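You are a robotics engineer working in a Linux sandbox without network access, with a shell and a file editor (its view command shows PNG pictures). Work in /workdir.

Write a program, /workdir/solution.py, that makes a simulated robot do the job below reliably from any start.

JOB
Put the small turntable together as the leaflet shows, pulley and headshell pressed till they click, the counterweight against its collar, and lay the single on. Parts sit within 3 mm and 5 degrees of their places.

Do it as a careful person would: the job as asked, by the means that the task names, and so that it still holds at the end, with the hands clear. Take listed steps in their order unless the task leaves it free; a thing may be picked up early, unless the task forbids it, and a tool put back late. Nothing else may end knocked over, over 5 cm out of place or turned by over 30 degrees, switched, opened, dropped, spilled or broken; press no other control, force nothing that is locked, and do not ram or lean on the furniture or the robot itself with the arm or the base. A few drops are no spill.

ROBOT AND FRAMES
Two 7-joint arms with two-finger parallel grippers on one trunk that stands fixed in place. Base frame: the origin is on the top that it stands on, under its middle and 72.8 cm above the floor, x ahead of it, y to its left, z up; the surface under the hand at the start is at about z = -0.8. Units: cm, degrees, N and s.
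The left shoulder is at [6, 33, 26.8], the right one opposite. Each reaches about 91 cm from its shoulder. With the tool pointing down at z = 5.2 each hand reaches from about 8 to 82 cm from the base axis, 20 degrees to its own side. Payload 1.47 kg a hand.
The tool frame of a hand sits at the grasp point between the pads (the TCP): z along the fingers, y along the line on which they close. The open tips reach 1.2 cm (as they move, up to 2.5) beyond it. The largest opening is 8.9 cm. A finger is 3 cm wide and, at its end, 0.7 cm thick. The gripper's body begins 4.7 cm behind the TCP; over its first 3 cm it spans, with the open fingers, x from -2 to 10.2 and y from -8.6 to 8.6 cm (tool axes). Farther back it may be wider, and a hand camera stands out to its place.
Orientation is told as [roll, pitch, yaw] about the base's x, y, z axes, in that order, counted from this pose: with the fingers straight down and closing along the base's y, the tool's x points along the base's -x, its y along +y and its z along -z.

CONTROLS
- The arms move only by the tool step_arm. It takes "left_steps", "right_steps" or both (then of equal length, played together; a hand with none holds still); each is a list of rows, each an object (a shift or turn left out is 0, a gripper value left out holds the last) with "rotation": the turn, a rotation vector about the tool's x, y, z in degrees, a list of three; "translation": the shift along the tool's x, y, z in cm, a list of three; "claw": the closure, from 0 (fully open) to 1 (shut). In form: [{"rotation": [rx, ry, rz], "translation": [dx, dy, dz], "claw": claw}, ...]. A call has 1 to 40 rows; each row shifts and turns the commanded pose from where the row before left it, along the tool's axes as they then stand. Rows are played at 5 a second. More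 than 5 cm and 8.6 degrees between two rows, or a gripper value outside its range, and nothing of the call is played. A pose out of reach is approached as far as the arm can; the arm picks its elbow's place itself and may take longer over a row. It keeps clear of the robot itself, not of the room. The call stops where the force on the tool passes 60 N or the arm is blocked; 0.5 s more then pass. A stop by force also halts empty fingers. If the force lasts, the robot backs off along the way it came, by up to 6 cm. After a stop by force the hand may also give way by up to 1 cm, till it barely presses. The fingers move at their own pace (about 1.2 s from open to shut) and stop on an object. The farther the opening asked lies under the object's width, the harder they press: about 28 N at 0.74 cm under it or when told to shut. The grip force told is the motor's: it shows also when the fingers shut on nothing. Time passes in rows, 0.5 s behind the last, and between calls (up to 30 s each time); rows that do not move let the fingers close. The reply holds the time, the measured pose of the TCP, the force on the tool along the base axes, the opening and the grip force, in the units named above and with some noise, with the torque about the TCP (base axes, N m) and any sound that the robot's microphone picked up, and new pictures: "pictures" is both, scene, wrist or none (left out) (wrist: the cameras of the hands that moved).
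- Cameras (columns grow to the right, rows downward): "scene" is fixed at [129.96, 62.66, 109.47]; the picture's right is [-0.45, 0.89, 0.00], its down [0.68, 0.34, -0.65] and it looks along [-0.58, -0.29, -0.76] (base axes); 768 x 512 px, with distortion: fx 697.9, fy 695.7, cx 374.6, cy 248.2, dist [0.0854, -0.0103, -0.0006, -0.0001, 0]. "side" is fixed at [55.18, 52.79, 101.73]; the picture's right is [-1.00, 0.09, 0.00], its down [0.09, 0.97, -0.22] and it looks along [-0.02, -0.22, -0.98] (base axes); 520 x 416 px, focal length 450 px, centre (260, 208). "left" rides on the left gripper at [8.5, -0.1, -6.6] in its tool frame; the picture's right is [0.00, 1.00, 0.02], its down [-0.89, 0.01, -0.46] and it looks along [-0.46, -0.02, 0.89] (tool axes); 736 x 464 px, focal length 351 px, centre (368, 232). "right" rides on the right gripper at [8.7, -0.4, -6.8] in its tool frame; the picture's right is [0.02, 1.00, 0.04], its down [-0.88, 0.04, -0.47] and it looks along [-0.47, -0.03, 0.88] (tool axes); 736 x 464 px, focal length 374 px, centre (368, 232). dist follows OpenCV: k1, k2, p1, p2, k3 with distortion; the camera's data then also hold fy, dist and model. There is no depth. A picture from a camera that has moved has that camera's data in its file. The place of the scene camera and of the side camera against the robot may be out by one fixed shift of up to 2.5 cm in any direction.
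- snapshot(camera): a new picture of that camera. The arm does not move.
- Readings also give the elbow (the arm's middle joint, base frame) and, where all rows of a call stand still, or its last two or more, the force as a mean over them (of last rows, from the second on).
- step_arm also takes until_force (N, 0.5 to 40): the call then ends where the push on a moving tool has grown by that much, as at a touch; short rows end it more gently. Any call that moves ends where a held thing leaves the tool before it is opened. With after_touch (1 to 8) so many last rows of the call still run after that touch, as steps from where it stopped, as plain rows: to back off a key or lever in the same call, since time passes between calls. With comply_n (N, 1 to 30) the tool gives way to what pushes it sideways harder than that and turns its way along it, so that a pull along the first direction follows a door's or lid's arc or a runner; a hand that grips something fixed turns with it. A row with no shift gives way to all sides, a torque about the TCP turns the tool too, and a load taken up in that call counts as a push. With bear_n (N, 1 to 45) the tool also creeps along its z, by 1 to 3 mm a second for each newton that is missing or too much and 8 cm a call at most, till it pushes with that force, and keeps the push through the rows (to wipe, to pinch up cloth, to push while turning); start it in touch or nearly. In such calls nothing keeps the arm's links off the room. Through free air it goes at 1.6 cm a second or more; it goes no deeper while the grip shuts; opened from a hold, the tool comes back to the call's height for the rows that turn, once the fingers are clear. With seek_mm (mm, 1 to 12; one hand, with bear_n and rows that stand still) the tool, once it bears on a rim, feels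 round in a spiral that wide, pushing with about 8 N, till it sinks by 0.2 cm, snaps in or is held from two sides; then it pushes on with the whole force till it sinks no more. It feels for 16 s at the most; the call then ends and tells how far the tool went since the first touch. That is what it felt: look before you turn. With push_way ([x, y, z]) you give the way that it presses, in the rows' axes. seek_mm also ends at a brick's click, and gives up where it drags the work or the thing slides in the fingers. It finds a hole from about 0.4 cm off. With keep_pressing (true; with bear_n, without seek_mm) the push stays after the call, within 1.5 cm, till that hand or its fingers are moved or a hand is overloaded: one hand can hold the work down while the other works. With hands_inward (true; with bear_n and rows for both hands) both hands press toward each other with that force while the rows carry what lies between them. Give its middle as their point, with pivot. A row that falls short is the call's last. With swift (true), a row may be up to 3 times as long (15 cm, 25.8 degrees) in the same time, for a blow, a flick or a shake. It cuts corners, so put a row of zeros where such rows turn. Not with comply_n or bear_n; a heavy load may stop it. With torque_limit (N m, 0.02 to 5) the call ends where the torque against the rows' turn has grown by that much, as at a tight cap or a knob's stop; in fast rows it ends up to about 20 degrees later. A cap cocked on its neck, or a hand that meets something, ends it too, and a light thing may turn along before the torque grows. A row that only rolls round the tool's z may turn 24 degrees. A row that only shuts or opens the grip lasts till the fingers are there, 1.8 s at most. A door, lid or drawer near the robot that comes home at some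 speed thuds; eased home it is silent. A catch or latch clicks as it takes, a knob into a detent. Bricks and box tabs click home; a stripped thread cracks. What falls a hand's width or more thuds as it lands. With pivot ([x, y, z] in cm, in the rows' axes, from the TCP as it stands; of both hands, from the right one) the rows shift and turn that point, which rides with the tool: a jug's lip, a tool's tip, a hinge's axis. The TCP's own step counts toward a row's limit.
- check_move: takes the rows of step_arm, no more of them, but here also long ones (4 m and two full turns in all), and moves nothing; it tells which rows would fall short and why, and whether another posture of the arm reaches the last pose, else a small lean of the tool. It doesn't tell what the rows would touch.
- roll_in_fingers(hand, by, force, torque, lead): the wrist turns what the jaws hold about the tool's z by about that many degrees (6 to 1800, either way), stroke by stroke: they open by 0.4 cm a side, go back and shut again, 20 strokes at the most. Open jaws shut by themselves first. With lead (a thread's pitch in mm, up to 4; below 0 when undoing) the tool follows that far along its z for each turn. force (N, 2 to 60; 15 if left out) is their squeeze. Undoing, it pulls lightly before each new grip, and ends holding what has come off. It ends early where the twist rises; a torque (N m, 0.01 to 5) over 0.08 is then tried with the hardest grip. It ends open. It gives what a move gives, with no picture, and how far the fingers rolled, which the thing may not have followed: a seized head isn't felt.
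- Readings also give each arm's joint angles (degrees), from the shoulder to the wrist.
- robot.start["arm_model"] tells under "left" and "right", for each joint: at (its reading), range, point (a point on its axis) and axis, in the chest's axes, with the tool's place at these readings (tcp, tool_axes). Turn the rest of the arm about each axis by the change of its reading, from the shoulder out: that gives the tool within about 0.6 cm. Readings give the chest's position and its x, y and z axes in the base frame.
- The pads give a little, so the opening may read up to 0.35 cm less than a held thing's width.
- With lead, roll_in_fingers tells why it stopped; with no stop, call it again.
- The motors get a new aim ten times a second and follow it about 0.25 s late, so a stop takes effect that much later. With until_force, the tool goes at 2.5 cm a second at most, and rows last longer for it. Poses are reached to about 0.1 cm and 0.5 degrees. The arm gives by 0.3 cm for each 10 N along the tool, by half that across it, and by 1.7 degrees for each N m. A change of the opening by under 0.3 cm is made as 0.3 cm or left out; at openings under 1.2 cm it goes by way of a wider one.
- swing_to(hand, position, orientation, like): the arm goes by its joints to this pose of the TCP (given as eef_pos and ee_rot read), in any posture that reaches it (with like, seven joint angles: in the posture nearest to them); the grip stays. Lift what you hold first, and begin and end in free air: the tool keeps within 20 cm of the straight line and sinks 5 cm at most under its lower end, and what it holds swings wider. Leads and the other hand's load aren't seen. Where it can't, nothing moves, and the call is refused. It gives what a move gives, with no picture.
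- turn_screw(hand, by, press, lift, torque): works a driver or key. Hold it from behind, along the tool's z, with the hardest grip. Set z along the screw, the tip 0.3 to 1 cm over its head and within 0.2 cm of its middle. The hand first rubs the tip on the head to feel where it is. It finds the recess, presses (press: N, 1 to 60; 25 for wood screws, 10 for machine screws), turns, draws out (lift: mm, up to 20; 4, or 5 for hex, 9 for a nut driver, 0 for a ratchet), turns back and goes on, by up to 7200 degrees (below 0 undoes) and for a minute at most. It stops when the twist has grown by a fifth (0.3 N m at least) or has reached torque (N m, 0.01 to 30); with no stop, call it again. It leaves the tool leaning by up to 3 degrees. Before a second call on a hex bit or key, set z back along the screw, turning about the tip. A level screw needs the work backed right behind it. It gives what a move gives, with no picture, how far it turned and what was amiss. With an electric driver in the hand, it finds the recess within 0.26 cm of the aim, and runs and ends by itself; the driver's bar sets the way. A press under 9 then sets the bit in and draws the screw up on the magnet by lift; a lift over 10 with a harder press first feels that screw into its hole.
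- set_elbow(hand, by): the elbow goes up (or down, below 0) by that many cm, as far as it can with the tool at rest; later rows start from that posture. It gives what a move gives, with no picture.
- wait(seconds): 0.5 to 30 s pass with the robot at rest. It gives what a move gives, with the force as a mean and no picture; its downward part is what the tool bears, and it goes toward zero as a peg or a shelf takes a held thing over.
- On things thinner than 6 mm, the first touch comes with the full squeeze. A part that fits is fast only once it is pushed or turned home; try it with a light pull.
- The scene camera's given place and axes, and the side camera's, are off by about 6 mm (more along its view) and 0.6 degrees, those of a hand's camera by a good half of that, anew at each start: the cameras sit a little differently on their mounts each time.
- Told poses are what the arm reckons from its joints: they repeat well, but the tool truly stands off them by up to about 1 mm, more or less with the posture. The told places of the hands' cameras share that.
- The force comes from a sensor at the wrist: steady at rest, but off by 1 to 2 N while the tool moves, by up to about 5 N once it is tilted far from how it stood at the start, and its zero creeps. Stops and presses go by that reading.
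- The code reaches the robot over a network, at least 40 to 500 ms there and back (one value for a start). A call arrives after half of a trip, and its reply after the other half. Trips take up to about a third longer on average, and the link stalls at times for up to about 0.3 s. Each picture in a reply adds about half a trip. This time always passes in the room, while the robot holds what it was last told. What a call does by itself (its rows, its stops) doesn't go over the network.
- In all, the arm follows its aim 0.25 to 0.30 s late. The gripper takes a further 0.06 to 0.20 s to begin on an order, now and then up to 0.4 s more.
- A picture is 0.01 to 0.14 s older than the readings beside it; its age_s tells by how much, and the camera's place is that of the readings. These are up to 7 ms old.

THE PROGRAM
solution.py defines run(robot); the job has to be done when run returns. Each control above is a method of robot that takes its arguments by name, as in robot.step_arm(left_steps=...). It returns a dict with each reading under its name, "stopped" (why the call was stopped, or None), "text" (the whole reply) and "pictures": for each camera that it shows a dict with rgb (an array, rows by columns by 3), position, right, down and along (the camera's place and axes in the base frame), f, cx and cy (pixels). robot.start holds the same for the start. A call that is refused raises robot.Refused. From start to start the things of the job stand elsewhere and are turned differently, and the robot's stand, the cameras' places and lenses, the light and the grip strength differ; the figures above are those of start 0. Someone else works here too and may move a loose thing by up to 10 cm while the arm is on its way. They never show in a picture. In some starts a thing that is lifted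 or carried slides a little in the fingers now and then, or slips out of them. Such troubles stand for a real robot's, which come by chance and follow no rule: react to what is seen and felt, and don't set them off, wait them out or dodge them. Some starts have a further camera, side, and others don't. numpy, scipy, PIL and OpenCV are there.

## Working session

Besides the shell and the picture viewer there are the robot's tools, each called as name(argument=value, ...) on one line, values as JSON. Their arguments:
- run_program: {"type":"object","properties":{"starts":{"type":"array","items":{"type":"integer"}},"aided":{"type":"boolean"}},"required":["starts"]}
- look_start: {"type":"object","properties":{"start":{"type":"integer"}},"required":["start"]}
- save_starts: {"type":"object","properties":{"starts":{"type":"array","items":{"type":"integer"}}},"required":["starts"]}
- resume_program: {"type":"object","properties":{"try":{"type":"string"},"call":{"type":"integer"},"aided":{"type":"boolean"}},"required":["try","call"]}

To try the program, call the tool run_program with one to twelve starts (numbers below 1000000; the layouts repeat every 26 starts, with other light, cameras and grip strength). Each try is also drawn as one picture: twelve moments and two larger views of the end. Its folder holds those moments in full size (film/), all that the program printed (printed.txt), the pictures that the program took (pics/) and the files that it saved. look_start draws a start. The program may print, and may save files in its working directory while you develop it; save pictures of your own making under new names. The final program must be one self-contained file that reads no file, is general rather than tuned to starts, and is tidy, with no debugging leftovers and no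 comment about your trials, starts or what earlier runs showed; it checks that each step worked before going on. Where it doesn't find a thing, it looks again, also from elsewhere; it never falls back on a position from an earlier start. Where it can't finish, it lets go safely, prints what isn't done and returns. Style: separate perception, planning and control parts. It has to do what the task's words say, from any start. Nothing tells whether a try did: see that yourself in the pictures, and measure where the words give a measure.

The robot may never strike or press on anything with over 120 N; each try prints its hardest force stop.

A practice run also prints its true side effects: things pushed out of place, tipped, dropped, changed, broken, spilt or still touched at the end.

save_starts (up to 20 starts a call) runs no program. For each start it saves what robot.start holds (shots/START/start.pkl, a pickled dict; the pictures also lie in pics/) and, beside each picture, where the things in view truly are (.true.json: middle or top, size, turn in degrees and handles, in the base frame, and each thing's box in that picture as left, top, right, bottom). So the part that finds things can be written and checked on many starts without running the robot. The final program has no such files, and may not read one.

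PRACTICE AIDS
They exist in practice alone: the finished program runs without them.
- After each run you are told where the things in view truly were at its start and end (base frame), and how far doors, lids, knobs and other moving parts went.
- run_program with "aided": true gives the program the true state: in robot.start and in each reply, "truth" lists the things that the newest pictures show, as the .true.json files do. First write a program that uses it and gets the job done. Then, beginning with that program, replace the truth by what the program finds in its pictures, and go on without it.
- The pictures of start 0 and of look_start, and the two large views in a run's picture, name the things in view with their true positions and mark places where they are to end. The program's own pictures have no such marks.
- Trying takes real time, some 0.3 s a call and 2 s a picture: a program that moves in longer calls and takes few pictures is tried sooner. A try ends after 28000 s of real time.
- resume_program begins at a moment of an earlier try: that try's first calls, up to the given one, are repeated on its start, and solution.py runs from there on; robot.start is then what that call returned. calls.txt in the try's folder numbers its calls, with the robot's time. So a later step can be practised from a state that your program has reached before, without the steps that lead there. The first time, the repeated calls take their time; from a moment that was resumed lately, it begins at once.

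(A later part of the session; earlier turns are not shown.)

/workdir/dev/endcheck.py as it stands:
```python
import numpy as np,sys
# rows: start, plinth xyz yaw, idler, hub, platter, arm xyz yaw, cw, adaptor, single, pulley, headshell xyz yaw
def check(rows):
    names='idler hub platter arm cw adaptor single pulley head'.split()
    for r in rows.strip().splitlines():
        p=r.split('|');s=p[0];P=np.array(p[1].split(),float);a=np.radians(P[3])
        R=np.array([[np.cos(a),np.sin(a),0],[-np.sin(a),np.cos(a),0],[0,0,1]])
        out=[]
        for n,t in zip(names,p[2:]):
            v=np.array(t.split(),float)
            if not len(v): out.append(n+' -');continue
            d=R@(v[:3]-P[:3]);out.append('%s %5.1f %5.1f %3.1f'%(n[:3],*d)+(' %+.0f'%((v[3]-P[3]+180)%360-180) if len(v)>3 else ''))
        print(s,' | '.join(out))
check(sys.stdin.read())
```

run_program(starts=[321,322,323,324,325,326,327,328,329,330])

```text
start 321: the program ran to its end; ended at 587 s after 360 calls; force stops 0; side effects: none; picture: runs/058_start321/film.png
truly, at the start (base frame, cm): turntable plinth middle [53.8, 11.4, 5.3], turned 176.0 degrees; idler wheel middle [49.0, 33.3, 0.5], turned 0.0 degrees; platter hub middle [84.7, 25.9, 3.0], turned 90.0 degrees; teal platter middle [31.0, 15.2, 3.1], turned -76.0 degrees; tone arm middle [19.4, 20.9, 4.5], turned 176.0 degrees; counterweight middle [45.4, 29.1, 1.6], turned 176.0 degrees; centre adaptor middle [68.3, 32.2, 0.7], turned 50.0 degrees; vinyl single middle [80.9, 11.4, 3.0], turned -179.0 degrees; motor pulley middle [60.7, 33.0, 0.2], turned -160.0 degrees; headshell middle [37.5, 29.9, 1.5], turned -65.0 degrees; leaflet middle [41.6, -12.8, 12.8], turned 176.0 degrees; red work board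 middle [55.4, 17.1, 2.8], turned 176.0 degrees
truly, at the end (base frame, cm): turntable plinth middle [53.8, 11.4, 5.3], turned 176.0 degrees; idler wheel middle [60.9, 13.4, 6.8], turned 32.0 degrees; platter hub middle [57.3, 11.2, 7.2], turned 122.0 degrees; teal platter middle [57.4, 11.2, 8.2], turned -84.0 degrees; tone arm middle [44.2, 9.8, 8.7], turned 176.0 degrees; counterweight middle [43.8, 3.4, 9.6], turned 176.0 degrees; centre adaptor middle [57.3, 11.2, 9.4], turned -39.0 degrees; vinyl single middle [57.4, 11.3, 8.8], turned 123.0 degrees; motor pulley middle [62.8, 14.5, 6.7], turned 140.0 degrees; headshell middle [44.2, 19.1, 9.5], turned 176.0 degrees; red work board middle [55.4, 17.1, 2.8], turned 176.0 degrees; leaflet middle [41.6, -12.8, 12.8], turned 176.0 degrees
truly, parts that move: black player clock key slides from 0 (shut) to 3 (open) mm: -0 at the start, -0 to -0 on the way, -0 at the end; clock reset key slides from 0 (shut) to 3 (open) mm: -0 at the start, -0 to -0 on the way, -0 at the end
idler: it slipped out of the fingers
tone arm: it slipped out of the fingers
The turntable is put together.

start 322: the program ran to its end; ended at 522 s after 299 calls; force stops 0; side effects: none; picture: runs/058_start322/film.png
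truly, at the start (base frame, cm): turntable plinth middle [55.6, 16.9, 4.9], turned -166.0 degrees; idler wheel middle [73.8, 26.5, 0.5], turned -40.0 degrees; platter hub middle [82.1, 31.3, 2.6], turned -56.0 degrees; teal platter middle [32.7, 13.3, 2.7], turned -133.0 degrees; tone arm middle [20.3, 16.9, 4.1], turned -174.0 degrees; counterweight middle [44.4, 29.5, 1.2], turned -174.0 degrees; centre adaptor middle [69.8, 32.2, 0.7], turned 167.0 degrees; vinyl single middle [82.4, 18.1, 2.6], turned -8.0 degrees; motor pulley middle [50.0, 29.1, 0.7], turned -20.0 degrees; headshell middle [36.6, 28.0, 1.1], turned -154.0 degrees; leaflet middle [50.9, -13.9, 12.4], turned 176.0 degrees; red work board middle [56.4, 19.4, 2.4], turned -174.0 degrees
truly, at the end (base frame, cm): turntable plinth middle [55.6, 16.9, 4.9], turned -166.0 degrees; idler wheel middle [61.7, 20.9, 6.4], turned 31.0 degrees; platter hub middle [59.0, 17.8, 6.8], turned -51.0 degrees; teal platter middle [59.0, 17.7, 7.8], turned -128.0 degrees; tone arm middle [47.0, 12.4, 8.3], turned -166.0 degrees; counterweight middle [48.6, 6.2, 9.2], turned -166.0 degrees; centre adaptor middle [59.1, 17.8, 9.0], turned 158.0 degrees; vinyl single middle [59.1, 17.9, 8.4], turned -65.0 degrees; motor pulley middle [63.2, 22.6, 6.3], turned 92.0 degrees; headshell middle [44.0, 21.2, 9.1], turned -166.0 degrees; red work board middle [56.4, 19.4, 2.4], turned -174.0 degrees; leaflet middle [50.9, -13.9, 12.4], turned 176.0 degrees
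The turntable is put together.

start 323: the program ran to its end; ended at 566 s after 319 calls; force stops 0; side effects: none; picture: runs/058_start323/film.png
truly, at the start (base frame, cm): turntable plinth middle [54.2, 10.8, 5.5], turned 177.0 degrees; idler wheel middle [54.6, 33.7, 0.2], turned 145.0 degrees; platter hub middle [85.7, 26.4, 3.2], turned -175.0 degrees; teal platter middle [30.8, 13.2, 3.3], turned -76.0 degrees; tone arm middle [19.2, 19.0, 4.6], turned 175.0 degrees; counterweight middle [45.2, 27.1, 1.7], turned 175.0 degrees; centre adaptor middle [63.0, 26.1, 1.3], turned -25.0 degrees; vinyl single middle [80.6, 9.2, 3.1], turned 157.0 degrees; motor pulley middle [59.2, 25.9, 1.3], turned 37.0 degrees; headshell middle [36.2, 30.1, 1.6], turned -82.0 degrees; leaflet middle [43.8, -14.6, 12.9], turned 169.0 degrees; red work board middle [55.2, 15.1, 2.9], turned 175.0 degrees
truly, at the end (base frame, cm): turntable plinth middle [54.2, 10.7, 5.5], turned 178.0 degrees; idler wheel middle [61.2, 12.9, 7.0], turned 113.0 degrees; platter hub middle [57.7, 10.6, 7.4], turned -149.0 degrees; teal platter middle [57.7, 10.6, 8.4], turned -82.0 degrees; tone arm middle [44.6, 8.9, 8.8], turned 178.0 degrees; counterweight middle [44.4, 2.5, 9.7], turned 178.0 degrees; centre adaptor middle [57.7, 10.6, 9.6], turned -37.0 degrees; vinyl single middle [57.7, 10.7, 8.9], turned 100.0 degrees; motor pulley middle [63.1, 14.1, 6.9], turned 59.0 degrees; headshell middle [44.2, 18.2, 9.6], turned 178.0 degrees; leaflet middle [43.8, -14.6, 12.9], turned 169.0 degrees; red work board middle [55.2, 15.0, 2.9], turned 175.0 degrees
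truly, parts that move: white player clock key slides from 0 (shut) to 3 (open) mm: -0 at the start, -0 to -0 on the way, -0 at the end; clock reset key slides from 0 (shut) to 3 (open) mm: -0 at the start, -0 to -0 on the way, -0 at the end; black player clock key slides from 0 (shut) to 3 (open) mm: -0 at the start, -0 to -0 on the way, -0 at the end
The turntable is put together.

start 324: the program ran to its end; ended at 569 s after 319 calls; force stops 0; side effects: none; picture: runs/058_start324/film.png
truly, at the start (base frame, cm): turntable plinth middle [54.5, 24.0, 4.9], turned 172.0 degrees; idler wheel middle [61.2, 42.7, 0.5], turned -125.0 degrees; platter hub middle [81.9, 46.1, 2.6], turned -144.0 degrees; teal platter middle [32.0, 23.2, 2.7], turned -12.0 degrees; tone arm middle [19.6, 26.7, 4.1], turned -174.0 degrees; counterweight middle [43.7, 39.4, 1.2], turned -174.0 degrees; centre adaptor middle [72.5, 36.3, 0.7], turned -1.0 degrees; vinyl single middle [81.8, 28.1, 2.6], turned -3.0 degrees; motor pulley middle [46.5, 41.8, 0.7], turned -3.0 degrees; headshell middle [36.6, 36.4, 1.1], turned -138.0 degrees; leaflet middle [53.9, -1.0, 12.4], turned -168.0 degrees; red work board middle [55.7, 29.3, 2.4], turned -174.0 degrees
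truly, at the end (base frame, cm): turntable plinth middle [54.5, 24.0, 4.9], turned 172.0 degrees; idler wheel middle [61.7, 25.4, 6.4], turned -116.0 degrees; platter hub middle [58.0, 23.5, 6.8], turned -109.0 degrees; teal platter middle [58.0, 23.5, 7.8], turned -26.0 degrees; tone arm middle [44.9, 23.0, 8.3], turned 172.0 degrees; counterweight middle [44.0, 16.7, 9.2], turned 172.0 degrees; centre adaptor middle [58.0, 23.5, 9.0], turned 13.0 degrees; vinyl single middle [58.0, 23.6, 8.4], turned -66.0 degrees; motor pulley middle [63.7, 26.5, 6.3], turned -29.0 degrees; headshell middle [45.4, 32.4, 9.1], turned 172.0 degrees; red work board middle [55.7, 29.3, 2.4], turned -174.0 degrees; leaflet middle [53.9, -1.0, 12.4], turned -168.0 degrees
truly, parts that move: black player clock key slides from 0 (shut) to 3 (open) mm: -0 at the start, -0 to -0 on the way, -0 at the end; clock reset key slides from 0 (shut) to 3 (open) mm: -0 at the start, -0 to -0 on the way, -0 at the end
The turntable is put together.

start 325: the program ran to its end; ended at 610 s after 326 calls; force stops 0; side effects: none; picture: runs/058_start325/film.png
truly, at the start (base frame, cm): turntable plinth middle [57.1, 8.5, 5.3], turned -172.0 degrees; idler wheel middle [74.7, 17.1, 0.9], turned 76.0 degrees; platter hub middle [82.5, 22.4, 3.0], turned -32.0 degrees; teal platter middle [32.2, 12.1, 3.1], turned 144.0 degrees; tone arm middle [20.7, 18.0, 4.5], turned 175.0 degrees; counterweight middle [46.8, 25.8, 1.6], turned 175.0 degrees; centre adaptor middle [68.1, 23.3, 1.1], turned -118.0 degrees; vinyl single middle [82.1, 7.6, 3.0], turned -161.0 degrees; motor pulley middle [48.5, 22.6, 1.1], turned -101.0 degrees; headshell middle [37.6, 28.3,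 1.5], turned -1.0 degrees; leaflet middle [45.7, -17.6, 12.8], turned 164.0 degrees; red work board middle [56.6, 13.7, 2.8], turned 175.0 degrees
truly, at the end (base frame, cm): turntable plinth middle [57.0, 8.6, 5.3], turned -172.0 degrees; idler wheel middle [63.5, 11.9, 6.8], turned 145.0 degrees; platter hub middle [60.5, 9.1, 7.2], turned 18.0 degrees; teal platter middle [60.5, 9.1, 8.2], turned 156.0 degrees; tone arm middle [47.9, 5.1, 8.7], turned -172.0 degrees; counterweight middle [48.7, -1.2, 9.6], turned 8.0 degrees; centre adaptor middle [60.5, 9.1, 9.4], turned 152.0 degrees; vinyl single middle [60.5, 9.2, 8.8], turned 147.0 degrees; motor pulley middle [65.2, 13.5, 6.7], turned 4.0 degrees; headshell middle [46.0, 14.3, 9.5], turned -172.0 degrees; red work board middle [56.5, 13.8, 2.8], turned 175.0 degrees; leaflet middle [45.7, -17.6, 12.8], turned 164.0 degrees
The turntable is put together.

start 326: the program ran to its end; ended at 586 s after 310 calls; force stops 0; side effects: none; picture: runs/058_start326/film.png
truly, at the start (base frame, cm): turntable plinth middle [55.7, 13.3, 5.1], turned 174.0 degrees; idler wheel middle [58.4, 32.2, 0.7], turned 49.0 degrees; platter hub middle [75.8, 31.4, 2.8], turned 102.0 degrees; teal platter middle [33.4, 17.5, 2.9], turned 118.0 degrees; tone arm middle [22.0, 23.5, 4.3], turned 174.0 degrees; counterweight middle [48.1, 31.1, 1.4], turned 174.0 degrees; centre adaptor middle [66.5, 29.3, 0.9], turned -128.0 degrees; vinyl single middle [83.2, 12.6, 2.8], turned -179.0 degrees; motor pulley middle [53.1, 29.4, 0.9], turned 69.0 degrees; headshell middle [39.3, 29.9, 1.3], turned 86.0 degrees; leaflet middle [49.6, -13.2, 12.6], turned -178.0 degrees; red work board middle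 [57.9, 18.9, 2.6], turned 174.0 degrees
truly, at the end (base frame, cm): turntable plinth middle [55.7, 13.4, 5.1], turned 174.0 degrees; idler wheel middle [62.8, 15.1, 6.6], turned -4.0 degrees; platter hub middle [59.2, 13.0, 7.0], turned 141.0 degrees; teal platter middle [59.2, 13.0, 8.0], turned 114.0 degrees; tone arm middle [46.0, 12.1, 8.5], turned 174.0 degrees; counterweight middle [45.4, 5.7, 9.4], turned 174.0 degrees; centre adaptor middle [59.2, 13.0, 9.2], turned -147.0 degrees; vinyl single middle [59.2, 13.1, 8.6], turned 127.0 degrees; motor pulley middle [64.8, 16.2, 6.5], turned 102.0 degrees; headshell middle [46.3, 21.5, 9.3], turned 174.0 degrees; leaflet middle [49.6, -13.2, 12.6], turned -178.0 degrees; red work board middle [57.9, 18.9, 2.6], turned 174.0 degrees
idler: it is not where it was
The turntable is put together.

start 327: the program ran to its end; ended at 586 s after 337 calls; force stops 0; side effects: none; picture: runs/058_start327/film.png
truly, at the start (base frame, cm): turntable plinth middle [50.9, 19.8, 4.9], turned 176.0 degrees; idler wheel middle [68.1, 32.5, 0.5], turned -84.0 degrees; platter hub middle [73.9, 42.2, 1.7], turned 95.0 degrees; teal platter middle [27.7, 19.6, 2.7], turned 160.0 degrees; tone arm middle [15.6, 24.1, 4.1], turned -178.0 degrees; counterweight middle [40.5, 35.0, 1.2], turned -178.0 degrees; centre adaptor middle [63.7, 36.9, 0.7], turned -26.0 degrees; vinyl single middle [77.6, 21.1, 2.6], turned -164.0 degrees; motor pulley middle [44.3, 33.2, 0.7], turned -89.0 degrees; headshell middle [32.7, 33.2, 1.1], turned 29.0 degrees; leaflet middle [57.3, -8.1, 12.4], turned 173.0 degrees; red work board middle [51.8, 24.2, 2.4], turned -178.0 degrees
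truly, at the end (base frame, cm): turntable plinth middle [50.6, 20.2, 4.9], turned 178.0 degrees; idler wheel middle [57.6, 22.3, 6.4], turned -50.0 degrees; platter hub middle [54.1, 20.0, 6.8], turned -126.0 degrees; teal platter middle [54.1, 20.0, 7.8], turned 152.0 degrees; tone arm middle [41.0, 18.3, 8.3], turned 178.0 degrees; counterweight middle [40.8, 11.9, 9.2], turned 178.0 degrees; centre adaptor middle [54.1, 20.0, 9.0], turned -38.0 degrees; vinyl single middle [54.1, 20.1, 8.4], turned 133.0 degrees; motor pulley middle [59.5, 23.5, 6.3], turned 8.0 degrees; headshell middle [40.7, 27.7, 9.1], turned 178.0 degrees; red work board middle [51.6, 23.9, 2.4], turned -178.0 degrees; leaflet middle [57.3, -8.1, 12.4], turned 173.0 degrees
idler: it is not where it was
The turntable is put together.

start 328: the program ran to its end; ended at 789 s after 387 calls; force stops 0; side effects: none; picture: runs/058_start328/film.png
truly, at the start (base frame, cm): turntable plinth middle [51.4, 13.7, 5.3], turned -179.0 degrees; idler wheel middle [71.7, 29.1, 0.9], turned -98.0 degrees; platter hub middle [85.7, 25.4, 3.0], turned -131.0 degrees; teal platter middle [28.5, 13.9, 3.1], turned 113.0 degrees; tone arm middle [16.9, 19.5, 4.5], turned 176.0 degrees; counterweight middle [42.8, 28.0, 1.6], turned 176.0 degrees; centre adaptor middle [63.0, 27.9, 1.1], turned 19.0 degrees; vinyl single middle [78.4, 10.6, 3.0], turned -18.0 degrees; motor pulley middle [45.8, 33.1, 0.2], turned 174.0 degrees; headshell middle [33.0, 29.5, 1.5], turned -118.0 degrees; leaflet middle [46.2, -14.5, 12.8], turned -175.0 degrees; red work board middle [52.9, 16.1, 2.8], turned 176.0 degrees
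truly, at the end (base frame, cm): turntable plinth middle [51.5, 13.7, 5.3], turned -179.0 degrees; idler wheel middle [58.4, 16.2, 6.8], turned -32.0 degrees; platter hub middle [54.9, 13.8, 7.2], turned -77.0 degrees; teal platter middle [55.0, 13.8, 8.2], turned 118.0 degrees; tone arm middle [42.0, 11.4, 8.7], turned -179.0 degrees; counterweight middle [42.1, 5.0, 9.6], turned -179.0 degrees; centre adaptor middle [55.0, 13.8, 9.4], turned 73.0 degrees; vinyl single middle [55.0, 13.9, 8.8], turned -72.0 degrees; motor pulley middle [60.2, 17.6, 6.7], turned 60.0 degrees; headshell middle [41.1, 20.7, 9.5], turned -179.0 degrees; red work board middle [53.0, 16.1, 2.8], turned 176.0 degrees; leaflet middle [46.2, -14.5, 12.8], turned -175.0 degrees
truly, parts that move: black player clock key slides from 0 (shut) to 3 (open) mm: -0 at the start, -0 to -0 on the way, -0 at the end; clock reset key slides from 0 (shut) to 3 (open) mm: -0 at the start, -0 to -0 on the way, -0 at the end; white player clock key slides from 0 (shut) to 3 (open) mm: -0 at the start, -0 to -0 on the way, -0 at the end
headshell: the fingers missed it
The turntable is put together.

start 329: the program ran to its end; ended at 608 s after 301 calls; force stops 0; side effects: none; picture: runs/058_start329/film.png
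truly, at the start (base frame, cm): turntable plinth middle [55.4, 18.5, 4.8], turned -171.0 degrees; idler wheel middle [53.5, 34.1, 0.4], turned 136.0 degrees; platter hub middle [80.5, 34.5, 2.5], turned 8.0 degrees; teal platter middle [30.3, 15.3, 2.6], turned 86.0 degrees; tone arm middle [18.0, 19.4, 4.0], turned -176.0 degrees; counterweight middle [42.6, 31.1, 1.1], turned -176.0 degrees; centre adaptor middle [68.5, 33.2, 0.6], turned -84.0 degrees; vinyl single middle [80.2, 18.4, 2.5], turned 10.0 degrees; motor pulley middle [47.1, 30.0, 0.6], turned -177.0 degrees; headshell middle [33.3, 31.1, 1.0], turned -47.0 degrees; leaflet middle [47.8, -10.9, 12.3], turned -178.0 degrees; red work board middle [54.2, 20.6, 2.3], turned -176.0 degrees
truly, at the end (base frame, cm): turntable plinth middle [55.3, 18.4, 4.8], turned -171.0 degrees; idler wheel middle [61.8, 21.9, 6.3], turned 174.0 degrees; platter hub middle [58.8, 19.0, 6.7], turned 28.0 degrees; teal platter middle [58.8, 19.0, 7.7], turned 88.0 degrees; tone arm middle [46.3, 14.7, 8.2], turned -171.0 degrees; counterweight middle [47.3, 8.4, 9.1], turned -171.0 degrees; centre adaptor middle [58.8, 19.0, 8.9], turned -130.0 degrees; vinyl single middle [58.7, 19.1, 8.3], turned 2.0 degrees; motor pulley middle [63.4, 23.5, 6.2], turned 117.0 degrees; headshell middle [44.1, 23.8, 9.0], turned -171.0 degrees; red work board middle [54.2, 20.6, 2.3], turned -176.0 degrees; leaflet middle [47.8, -10.9, 12.3], turned -178.0 degrees
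The turntable is put together.

start 330: the program ran to its end; ended at 631 s after 312 calls; force stops 0; side effects: none; picture: runs/058_start330/film.png
truly, at the start (base frame, cm): turntable plinth middle [50.8, 10.3, 5.8], turned 175.0 degrees; idler wheel middle [53.4, 27.1, 1.4], turned 161.0 degrees; platter hub middle [79.0, 26.6, 3.5], turned 124.0 degrees; teal platter middle [28.2, 13.4, 3.6], turned 56.0 degrees; tone arm middle [16.7, 19.3, 5.0], turned 175.0 degrees; counterweight middle [42.9, 27.0, 2.1], turned 175.0 degrees; centre adaptor middle [62.7, 27.0, 1.6], turned 6.0 degrees; vinyl single middle [78.0, 8.6, 3.5], turned -16.0 degrees; motor pulley middle [58.4, 32.0, 0.7], turned 136.0 degrees; headshell middle [31.8, 28.7, 2.0], turned 46.0 degrees; leaflet middle [58.0, -17.9, 13.3], turned 169.0 degrees; red work board middle [52.7, 14.9, 3.3], turned 175.0 degrees
truly, at the end (base frame, cm): turntable plinth middle [50.8, 10.3, 5.8], turned 175.0 degrees; idler wheel middle [57.9, 12.1, 7.3], turned -162.0 degrees; platter hub middle [54.3, 10.0, 7.7], turned 148.0 degrees; teal platter middle [54.3, 9.9, 8.7], turned 88.0 degrees; tone arm middle [41.2, 8.9, 9.2], turned 175.0 degrees; counterweight middle [40.6, 2.5, 10.1], turned 175.0 degrees; centre adaptor middle [54.3, 10.0, 9.9], turned -5.0 degrees; vinyl single middle [54.3, 10.0, 9.3], turned -77.0 degrees; motor pulley middle [59.9, 13.2, 7.2], turned 82.0 degrees; headshell middle [41.2, 18.2, 10.0], turned 175.0 degrees; red work board middle [52.7, 14.8, 3.3], turned 175.0 degrees; leaflet middle [58.0, -17.9, 13.3], turned 169.0 degrees
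The turntable is put together.
```

```bash
cd /workdir && python3 dev/endcheck.py <<'EOF'
321|53.8 11.4 5.3 176|60.9 13.4 6.8|57.3 11.2 7.2|57.4 11.2 8.2|44.2 9.8 8.7 176|43.8 3.4 9.6|57.3 11.2 9.4|57.4 11.3 8.8|62.8 14.5 6.7|44.2 19.1 9.5 176
322|55.6 16.9 4.9 -166|61.7 20.9 6.4|59.0 17.8 6.8|59.0 17.7 7.8|47.0 12.4 8.3 -166|48.6 6.2 9.2|59.1 17.8 9.0|59.1 17.9 8.4|63.2 22.6 6.3|44.0 21.2 9.1 -166
323|54.2 10.7 5.5 178|61.2 12.9 7.0|57.7 10.6 7.4|57.7 10.6 8.4|44.6 8.9 8.8 178|44.4 2.5 9.7|57.7 10.6 9.6|57.7 10.7 8.9|63.1 14.1 6.9|44.2 18.2 9.6 178
324|54.5 24.0 4.9 172|61.7 25.4 6.4|58.0 23.5 6.8|58.0 23.5 7.8|44.9 23.0 8.3 172|44.0 16.7 9.2|58.0 23.5 9.0|58.0 23.6 8.4|63.7 26.5 6.3|45.4 32.4 9.1 172
325|57.0 8.6 5.3 -172|63.5 11.9 6.8|60.5 9.1 7.2|60.5 9.1 8.2|47.9 5.1 8.7 -172|48.7 -1.2 9.6|60.5 9.1 9.4|60.5 9.2 8.8|65.2 13.5 6.7|46.0 14.3 9.5 -172
326|55.7 13.4 5.1 174|62.8 15.1 6.6|59.2 13.0 7.0|59.2 13.0 8.0|46.0 12.1 8.5 174|45.4 5.7 9.4|59.2 13.0 9.2|59.2 13.1 8.6|64.8 16.2 6.5|46.3 21.5 9.3 174
327|50.6 20.2 4.9 178|57.6 22.3 6.4|54.1 20.0 6.8|54.1 20.0 7.8|41.0 18.3 8.3 178|40.8 11.9 9.2|54.1 20.0 9.0|54.1 20.1 8.4|59.5 23.5 6.3|40.7 27.7 9.1 178
328|51.5 13.7 5.3 -179|58.4 16.2 6.8|54.9 13.8 7.2|55.0 13.8 8.2|42.0 11.4 8.7 -179|42.1 5.0 9.6|55.0 13.8 9.4|55.0 13.9 8.8|60.2 17.6 6.7|41.1 20.7 9.5 -179
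329|55.3 18.4 4.8 -171|61.8 21.9 6.3|58.8 19.0 6.7|58.8 19.0 7.7|46.3 14.7 8.2 -171|47.3 8.4 9.1|58.8 19.0 8.9|58.7 19.1 8.3|63.4 23.5 6.2|44.1 23.8 9.0 -171
330|50.8 10.3 5.8 175|57.9 12.1 7.3|54.3 10.0 7.7|54.3 9.9 8.7|41.2 8.9 9.2 175|40.6 2.5 10.1|54.3 10.0 9.9|54.3 10.0 9.3|59.9 13.2 7.2|41.2 18.2 10.0 175
EOF
cat src/45_grasps.py; grep -n "counterweight" -A6 src/12_models.py src/32_parts.py src/34_layout.py
```

```text
321 idl  -6.9  -2.5 1.5 | hub  -3.5  -0.0 1.9 | pla  -3.6  -0.1 2.9 | arm   9.5   2.3 3.4 +0 | cw   9.4   8.7 4.3 | ada  -3.5  -0.0 4.1 | sin  -3.6  -0.2 3.5 | pul  -8.8  -3.7 1.4 | hea  10.1  -7.0 4.2 +0
322 idl  -6.9  -2.4 1.5 | hub  -3.5  -0.1 1.9 | pla  -3.5   0.0 2.9 | arm   9.4   2.3 3.4 +0 | cw   9.4   8.7 4.3 | ada  -3.6  -0.0 4.1 | sin  -3.6  -0.1 3.5 | pul  -8.8  -3.7 1.4 | hea  10.2  -7.0 4.2 +0
323 idl  -6.9  -2.4 1.5 | hub  -3.5  -0.0 1.9 | pla  -3.5  -0.0 2.9 | arm   9.5   2.1 3.3 +0 | cw   9.5   8.5 4.2 | ada  -3.5  -0.0 4.1 | sin  -3.5  -0.1 3.4 | pul  -8.8  -3.7 1.4 | hea  10.3  -7.1 4.1 +0
324 idl  -6.9  -2.4 1.5 | hub  -3.5   0.0 1.9 | pla  -3.5   0.0 2.9 | arm   9.4   2.3 3.4 +0 | cw   9.4   8.7 4.3 | ada  -3.5   0.0 4.1 | sin  -3.5  -0.1 3.5 | pul  -8.8  -3.8 1.4 | hea  10.2  -7.1 4.2 +0
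325 idl  -6.9  -2.4 1.5 | hub  -3.5  -0.0 1.9 | pla  -3.5  -0.0 2.9 | arm   9.5   2.2 3.4 +0 | cw   9.6   8.5 4.3 | ada  -3.5  -0.0 4.1 | sin  -3.5  -0.1 3.5 | pul  -8.8  -3.7 1.4 | hea  10.1  -7.2 4.2 +0
326 idl  -6.9  -2.4 1.5 | hub  -3.5   0.0 1.9 | pla  -3.5   0.0 2.9 | arm   9.5   2.3 3.4 +0 | cw   9.4   8.7 4.3 | ada  -3.5   0.0 4.1 | sin  -3.5  -0.1 3.5 | pul  -8.8  -3.7 1.4 | hea  10.2  -7.1 4.2 +0
327 idl  -6.9  -2.3 1.5 | hub  -3.5   0.1 1.9 | pla  -3.5   0.1 2.9 | arm   9.5   2.2 3.4 +0 | cw   9.5   8.6 4.3 | ada  -3.5   0.1 4.1 | sin  -3.5  -0.0 3.5 | pul  -8.8  -3.6 1.4 | hea  10.2  -7.1 4.2 +0
328 idl  -6.9  -2.4 1.5 | hub  -3.4  -0.0 1.9 | pla  -3.5  -0.0 2.9 | arm   9.5   2.1 3.4 +0 | cw   9.6   8.5 4.3 | ada  -3.5  -0.0 4.1 | sin  -3.5  -0.1 3.5 | pul  -8.8  -3.7 1.4 | hea  10.3  -7.2 4.2 +0
329 idl  -7.0  -2.4 1.5 | hub  -3.6  -0.0 1.9 | pla  -3.6  -0.0 2.9 | arm   9.5   2.2 3.4 +0 | cw   9.5   8.6 4.3 | ada  -3.6  -0.0 4.1 | sin  -3.5  -0.2 3.5 | pul  -8.8  -3.8 1.4 | hea  10.2  -7.1 4.2 +0
330 idl  -6.9  -2.4 1.5 | hub  -3.5  -0.0 1.9 | pla  -3.5   0.1 2.9 | arm   9.4   2.2 3.4 +0 | cw   9.5   8.7 4.3 | ada  -3.5  -0.0 4.1 | sin  -3.5  -0.0 3.5 | pul  -8.8  -3.7 1.4 | hea  10.3  -7.0 4.2 +0
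@dataclass(eq=False)
class Grasp:
    """The tool's pose in a part's frame, the part's width there and how awkward it is."""

    tool: np.ndarray
    width: float
    cost: float = 0.0
    play: float = 1.2

    def dearer(self, cost, **changes):
        return replace(self, cost=self.cost + cost, **changes)

    @property
    def opening(self):
        return self.width + self.play

    def path(self, part):
        """The tool's poses from a few cm off to the grip."""
        return [part.frame @ self.tool @ shift(-back * Z) for back in (3, 1.2, 0)]

    def lifted(self, tool):
        """Where the tool goes from the grip to raise the part clear."""
        return shift(4 * Z) @ tool


@dataclass(eq=False)
class Scoop(Grasp):
    """A grasp of a disc's rim: the lower finger slips under it at a slant and tips the disc up."""

    slant: float = 35.0
    tipping: np.ndarray = None

    def path(self, part):
        entry = turn(Y, self.slant, -part.extent * X) @ shift((self.play / 2 - 0.2) * Z)
        entry, tipped = (part.frame @ frame @ self.tool for frame in (entry, self.tipping))
        return [entry @ shift(-4 * Z), entry, between(entry, tipped, 0.5), tipped]

    def lifted(self, tool):
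        """The disc is brought level as it rises."""
        up, pads = (tool @ inverse(self.tool))[:3, 2], carry(tool, tip_reach(self.width) * Z)
        return shift((2 + angle_between(up, Z) / 4) * Z) @ aligning(up, Z, pads) @ tool


def pinch(point, camera_side, lean, width, floor, aside=None):
    """A grasp round a point from above whose lowest finger corner comes down to floor."""
    tilt = np.radians(lean)
    aside = np.clip(lean / 30, -0.8, 0.8) if aside is None else aside
    depth = (point[2] - floor - 1.5 * abs(np.sin(tilt)) + aside * np.sin(tilt)) / np.cos(tilt)
    depth = min(depth, 2.0)
    tool = tool_pose(point, camera_side, lean) @ shift((-aside, 0, depth - tip_reach(width)))
    return Grasp(tool, width, (lean / 30) ** 2 + 4 * max(0.45 - depth, 0))


def with_narrow(grasps):
    """The grasps, and the same with the fingers barely open, for tight places."""
    return [*grasps, *(grasp.dearer(2.5, play=0.6) for grasp in grasps)]


def round_grasps(width, middle, floor, leans=(0, -12, -22, -32, -45, -58, 15)):
    """Grasps across a round part at a height, also with the part near either edge of the pads."""
    return with_narrow([*(pinch(middle * Z, 0, lean, width, floor) for lean in leans),
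                        *(pinch(middle * Z, 0, 0, width, floor, aside).dearer(3)
                          for aside in (-0.8, 0.8))])


def hub_grasps():
    """Grasps across its disc or, failing that, its spindle."""
    leans = (0, -12, -22, -32, -45, 15, 30, 45)
    return [*round_grasps(5.2, HUB_HEIGHT / 2, -0.7, leans),
            *(pinch(3.0 * Z, 0, lean, 0.7, HUB_HEIGHT + 0.25).dearer(5) for lean in leans)]


def tone_arm_grasps():
    """Grasps across its pivot, preferably with the camera over the tube."""
    return [pinch(1.9 * Z, side, lean, 2.2, 0.4).dearer(cost)
            for side, cost in ((0, 0), (180, 3)) for lean in (0, -10, -20, -30, 15)]


def counterweight_grasps():
    """Grasps across its round side with the face that leads, -z, at the fingers' edge."""
    grasps = [(pinch(ORIGIN, 0, lean, 2.4, floor, 0.45 + lean / 20), cost)
              for floor, cost in ((-0.53, 2), (-0.95, 0)) for lean in (0, -15, -30, 15)]
    return with_narrow([grasp.dearer(cost, tool=turn(Y, 90) @ grasp.tool)
                        for grasp, cost in grasps])


def headshell_grasps():
    """Grasps across its plate, clear of its finger lift; best with the camera over the socket."""
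    grasps = []
    for (side, cost), lean in product(((180, 0), (0, 2)), (0, -15, -30, -42, 15)):
        grasp = pinch(1.2 * X + 0.2 * Z, side, lean, 1.6, -1.0, 0)
        lift = min(carry(inverse(grasp.tool), FINGER_LIFT)[:, 0], key=abs)
        clear = shift((lift - 1.85 * np.sign(lift)) * X)
        grasps.append(grasp.dearer(cost, tool=grasp.tool @ clear))
    return with_narrow(grasps)


def rim_grasps(radius, thickness, bite):
    """The fingers over and under the rim of a disc that lies on a stand or leans on something."""

    def play(slant):
        """What keeps the upper fingertip clear of the disc."""
        return (0.4 + thickness + bite * np.sin(slant)) / np.cos(slant) - thickness + 0.2

    grip = np.array([bite - radius - tip_reach(thickness), 0, thickness / 2])
    ways = ((0, 34, 15, STAND_RADIUS), (5, 42, 20, STAND_RADIUS), (9, 52, 24, STAND_RADIUS),
            (4, 22, 7, radius), (4, 8, 0, 0))
    return [Scoop(pose(np.column_stack([up * Y, up * Z, X]), grip), thickness, cost,
                  play(np.radians(slant)), slant, turn(Y, tipping, hinge * X))
            for up in (1, -1) for cost, slant, tipping, hinge in ways]


@dataclass(eq=False)
class Fitting:
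    """How one part goes on: onto what, where there, which way (own axes) and how far.

    Tilt is how it stands in its seat when it is let go, and slack how far the fingers then open.
    A part that clicks home has a button: where shut fingertips stand to press it.
    One that goes on sideways does so at a known height over the board.
    """

    name: str
    carrier: str
    seat: np.ndarray
    way: np.ndarray
    travel: float
    grasps: list
    spin_step: int = 15
    reversible: bool = False
    button: tuple = ()
    snug: bool = False
    tilt: np.ndarray = field(default_factory=pose)
    slack: float = 1.0
    height: float = None

    @property
    def is_disc(self):
        return isinstance(self.grasps[0], Scoop)

    @property
    def goes_down(self):
        return self.seat[2, :3] @ self.way < -0.5

    @property
    def needs_steadying(self):
        """Whether pressing it home would push the plinth along."""
        return bool(self.button) and not self.goes_down

    @property
    def spins(self):
        return [turn(Z, angle) for angle in range(0, 360, self.spin_step)]

    def seated(self, scene):
        return model(self.name, scene[self.carrier].frame @ self.seat)

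    def direction(self, scene):
        return self.seated(scene).frame[:3, :3] @ self.way

    def shortfall(self, scene, part):
        """How far the part has still to go into its seat, and how far it lies beside the way."""
        offset, way = self.seated(scene).position - part.position, self.direction(scene)
        return offset @ way, np.linalg.norm(np.cross(offset, way))

    def tool_at(self, scene, spin, held, gap):
        """The tool's pose when the part, held at a pose in the tool, is a gap short of its seat."""
        return self.seated(scene).frame @ spin @ shift(-gap * self.way) @ self.tilt @ inverse(held)


FITTINGS = (
    Fitting("pulley", "plinth", shift(MOTOR), -Z, 1.0, round_grasps(1.4, 0.7, 0.25),
            button=(0, 0, PULLEY_HEIGHT)),
    Fitting("idler", "plinth", shift(IDLER_POST), -Z, 1.1, round_grasps(3.0, 0.5, 0.13)),
    Fitting("hub", "plinth", shift(BEARING), -Z, SHAFT_LENGTH, hub_grasps()),
    Fitting("platter", "hub", shift(HUB_HEIGHT * Z), -Z, SPINDLE_TOP - HUB_HEIGHT,
            rim_grasps(7.5, PLATTER_HEIGHT, 2.35), spin_step=5),
    Fitting("tone arm", "plinth", shift(ARM_POST) @ turn(Z, -90), -Z, 1.9,
            tone_arm_grasps(), spin_step=360),
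    Fitting("counterweight", "tone arm", shift(TUBE + (COLLAR_FACE - 0.8) * X) @ turn(Y, -90), -Z,
            COLLAR_FACE - STUB_END, counterweight_grasps(), reversible=True, height=9.17),
    Fitting("headshell", "tone arm", shift(TUBE + TUBE_END * X), -X, PLUG_END - TUBE_END,
            headshell_grasps(), spin_step=360, button=(HEADSHELL_NOSE + 1.5, 0, -0.5), height=9.27),
    Fitting("adaptor", "hub", shift((HUB_HEIGHT + PLATTER_HEIGHT) * Z), -Z, 1.1,
            round_grasps(3.7, 0.7, 0.2)),
    Fitting("single", "adaptor", pose(), -Z, 1.2, rim_grasps(8.75, 0.18, 2.0), spin_step=5,
            tilt=turn(Y, 4.6, 7.5 * X), slack=0.5, snug=True),
)


src/12_models.py:76:    "counterweight": (
src/12_models.py-77-        Rod(ORIGIN, Z, (-0.8, 0.8), 1.2, "brass", 0.08),
src/12_models.py-78-        Spot(0.8 * Z, Z, 0.39, "hole"),
src/12_models.py-79-        Spot(-0.8 * Z, -Z, 0.39, "hole"),
src/12_models.py-80-    ),
src/12_models.py-81-    "headshell": (
src/12_models.py-82-        Block((1.0, -0.79, 0.07), (HEADSHELL_NOSE, 0.79, 0.33), "black"),
--
src/32_parts.py:154:    "counterweight": (attitudes([90])[:12], [pose()]),
src/32_parts.py-155-    "headshell": (attitudes([0]), attitudes([90, -60, 165], axis=X)),
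src/32_parts.py-156-}
src/32_parts.py-157-
src/32_parts.py-158-
src/32_parts.py-159-def squared(body, views, known):
src/32_parts.py-160-    """A loose part that seems nearly square to the floor, fitted as resting on it."""
--
src/34_layout.py:1:PARTS = ("platter", "single", "tone arm", "hub", "adaptor", "headshell", "idler", "counterweight",
src/34_layout.py-2-         "pulley")
src/34_layout.py-3-STANDS = {"platter": shift(PLATTER_STAND), "single": shift(SINGLE_STAND),
src/34_layout.py-4-          "tone arm": shift(ARM_STAND) @ turn(Z, 90)}
src/34_layout.py-5-
src/34_layout.py-6-
src/34_layout.py-7-def find_plinth(assembly, views, centre, reach, freedom):
```

View /workdir/runs/058_start325/film.png

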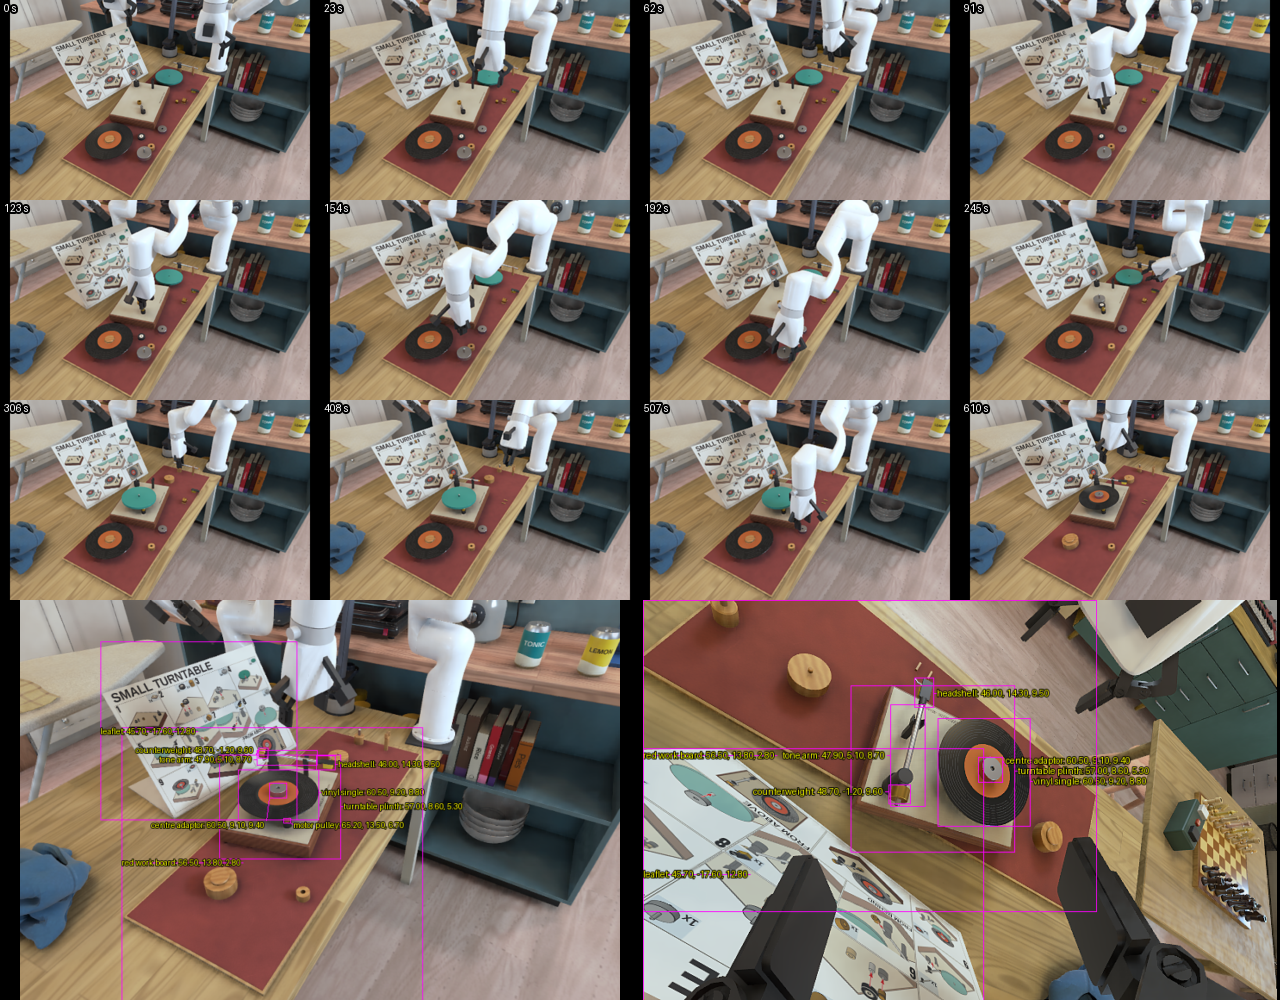

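```bash
cd /workdir && ls runs/058_start325/pics | head -100 | tr '\n' ' '; ls runs/058_start325/pics | wc -l; cat mont.py; ls pics dev | head -120 | tr '\n' ' '
```

```text
000_left.json 000_left.png 000_right.json 000_right.png 000_scene.json 000_scene.png 000_side.json 000_side.png 001_scene.json 001_scene.png 002_left.json 002_left.png 003_side.json 003_side.png 010_left.json 010_left.png 012_left.json 012_left.png 015_left.json 015_left.png 017_left.json 017_left.png 021_left.json 021_left.png 023_left.json 023_left.png 026_left.json 026_left.png 028_left.json 028_left.png 031_right.json 031_right.png 035_left.json 035_left.png 039_left.json 039_left.png 051_left.json 051_left.png 053_left.json 053_left.png 066_left.json 066_left.png 090_left.json 090_left.png 093_left.json 093_left.png 103_left.json 103_left.png 105_left.json 105_left.png 120_left.json 120_left.png 124_left.json 124_left.png 127_left.json 127_left.png 135_left.json 135_left.png 138_left.json 138_left.png 147_left.json 147_left.png 154_left.json 154_left.png 158_left.json 158_left.png 164_right.json 164_right.png 167_right.json 167_right.png 169_right.json 169_right.png 175_right.json 175_right.png 179_right.json 179_right.png 189_left.json 189_left.png 192_left.json 192_left.png 200_left.json 200_left.png 202_left.json 202_left.png 209_left.json 209_left.png 215_left.json 215_left.png 218_left.json 218_left.png 226_left.json 226_left.png 228_left.json 228_left.png 238_left.json 238_left.png 241_left.json 241_left.png 244_left.json 244_left.png 136
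import sys,cv2,numpy as np
# mont.py out cols scale files...
out,cols,sc=sys.argv[1],int(sys.argv[2]),float(sys.argv[3])
ims=[]
for f in sys.argv[4:]:
    crop=None
    if ':' in f:
        f,c=f.split(':');crop=list(map(int,c.split(',')))
    im=cv2.imread(f)
    if crop: im=im[crop[1]:crop[3],crop[0]:crop[2]]
    im=cv2.resize(im,None,fx=sc,fy=sc,interpolation=cv2.INTER_CUBIC if sc>1 else cv2.INTER_AREA)
    cv2.putText(im,'/'.join(f.split('/')[-3::2])[:-4],(3,14),0,0.45,(0,255,255),1)
    ims.append(im)
h=max(i.shape[0] for i in ims);w=max(i.shape[1] for i in ims)
ims=[cv2.copyMakeBorder(i,0,h-i.shape[0],0,w-i.shape[1],0) for i in ims]
while len(ims)%cols: ims.append(np.zeros_like(ims[0]))
cv2.imwrite(out,np.vstack([np.hstack(ims[i:i+cols]) for i in range(0,len(ims),cols)]))
dev: base0.py base1.py chk.py dbg.py dropper.py dropper2.py dropper3.py drops.py dz.py e1.py e10.py e11.py e2.py e3.py e4.py e5.py e6.py e9.py ed.py endcheck.py geo1.pkl geo1b.pkl hook.py kin0.py lib.py mkres.py off.py old.py only.py p1.py p2.py rect.py resume.py solution_052.py solution_057.py src_052 src_057 state.py survey.pkl viz.py  pics: a.png b.png c.png d.png m0.png m1.png 
```

```bash
cd /workdir && P=runs/058_start325/pics; python3 mont.py pics/m0.png 2 1 $P/215_left.png $P/218_left.png $P/226_left.png $P/238_left.png; python3 mont.py pics/m1.png 1 4 runs/058_start325/pics/001_scene.png:120,50,370,300
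```

```text
(no output)
```

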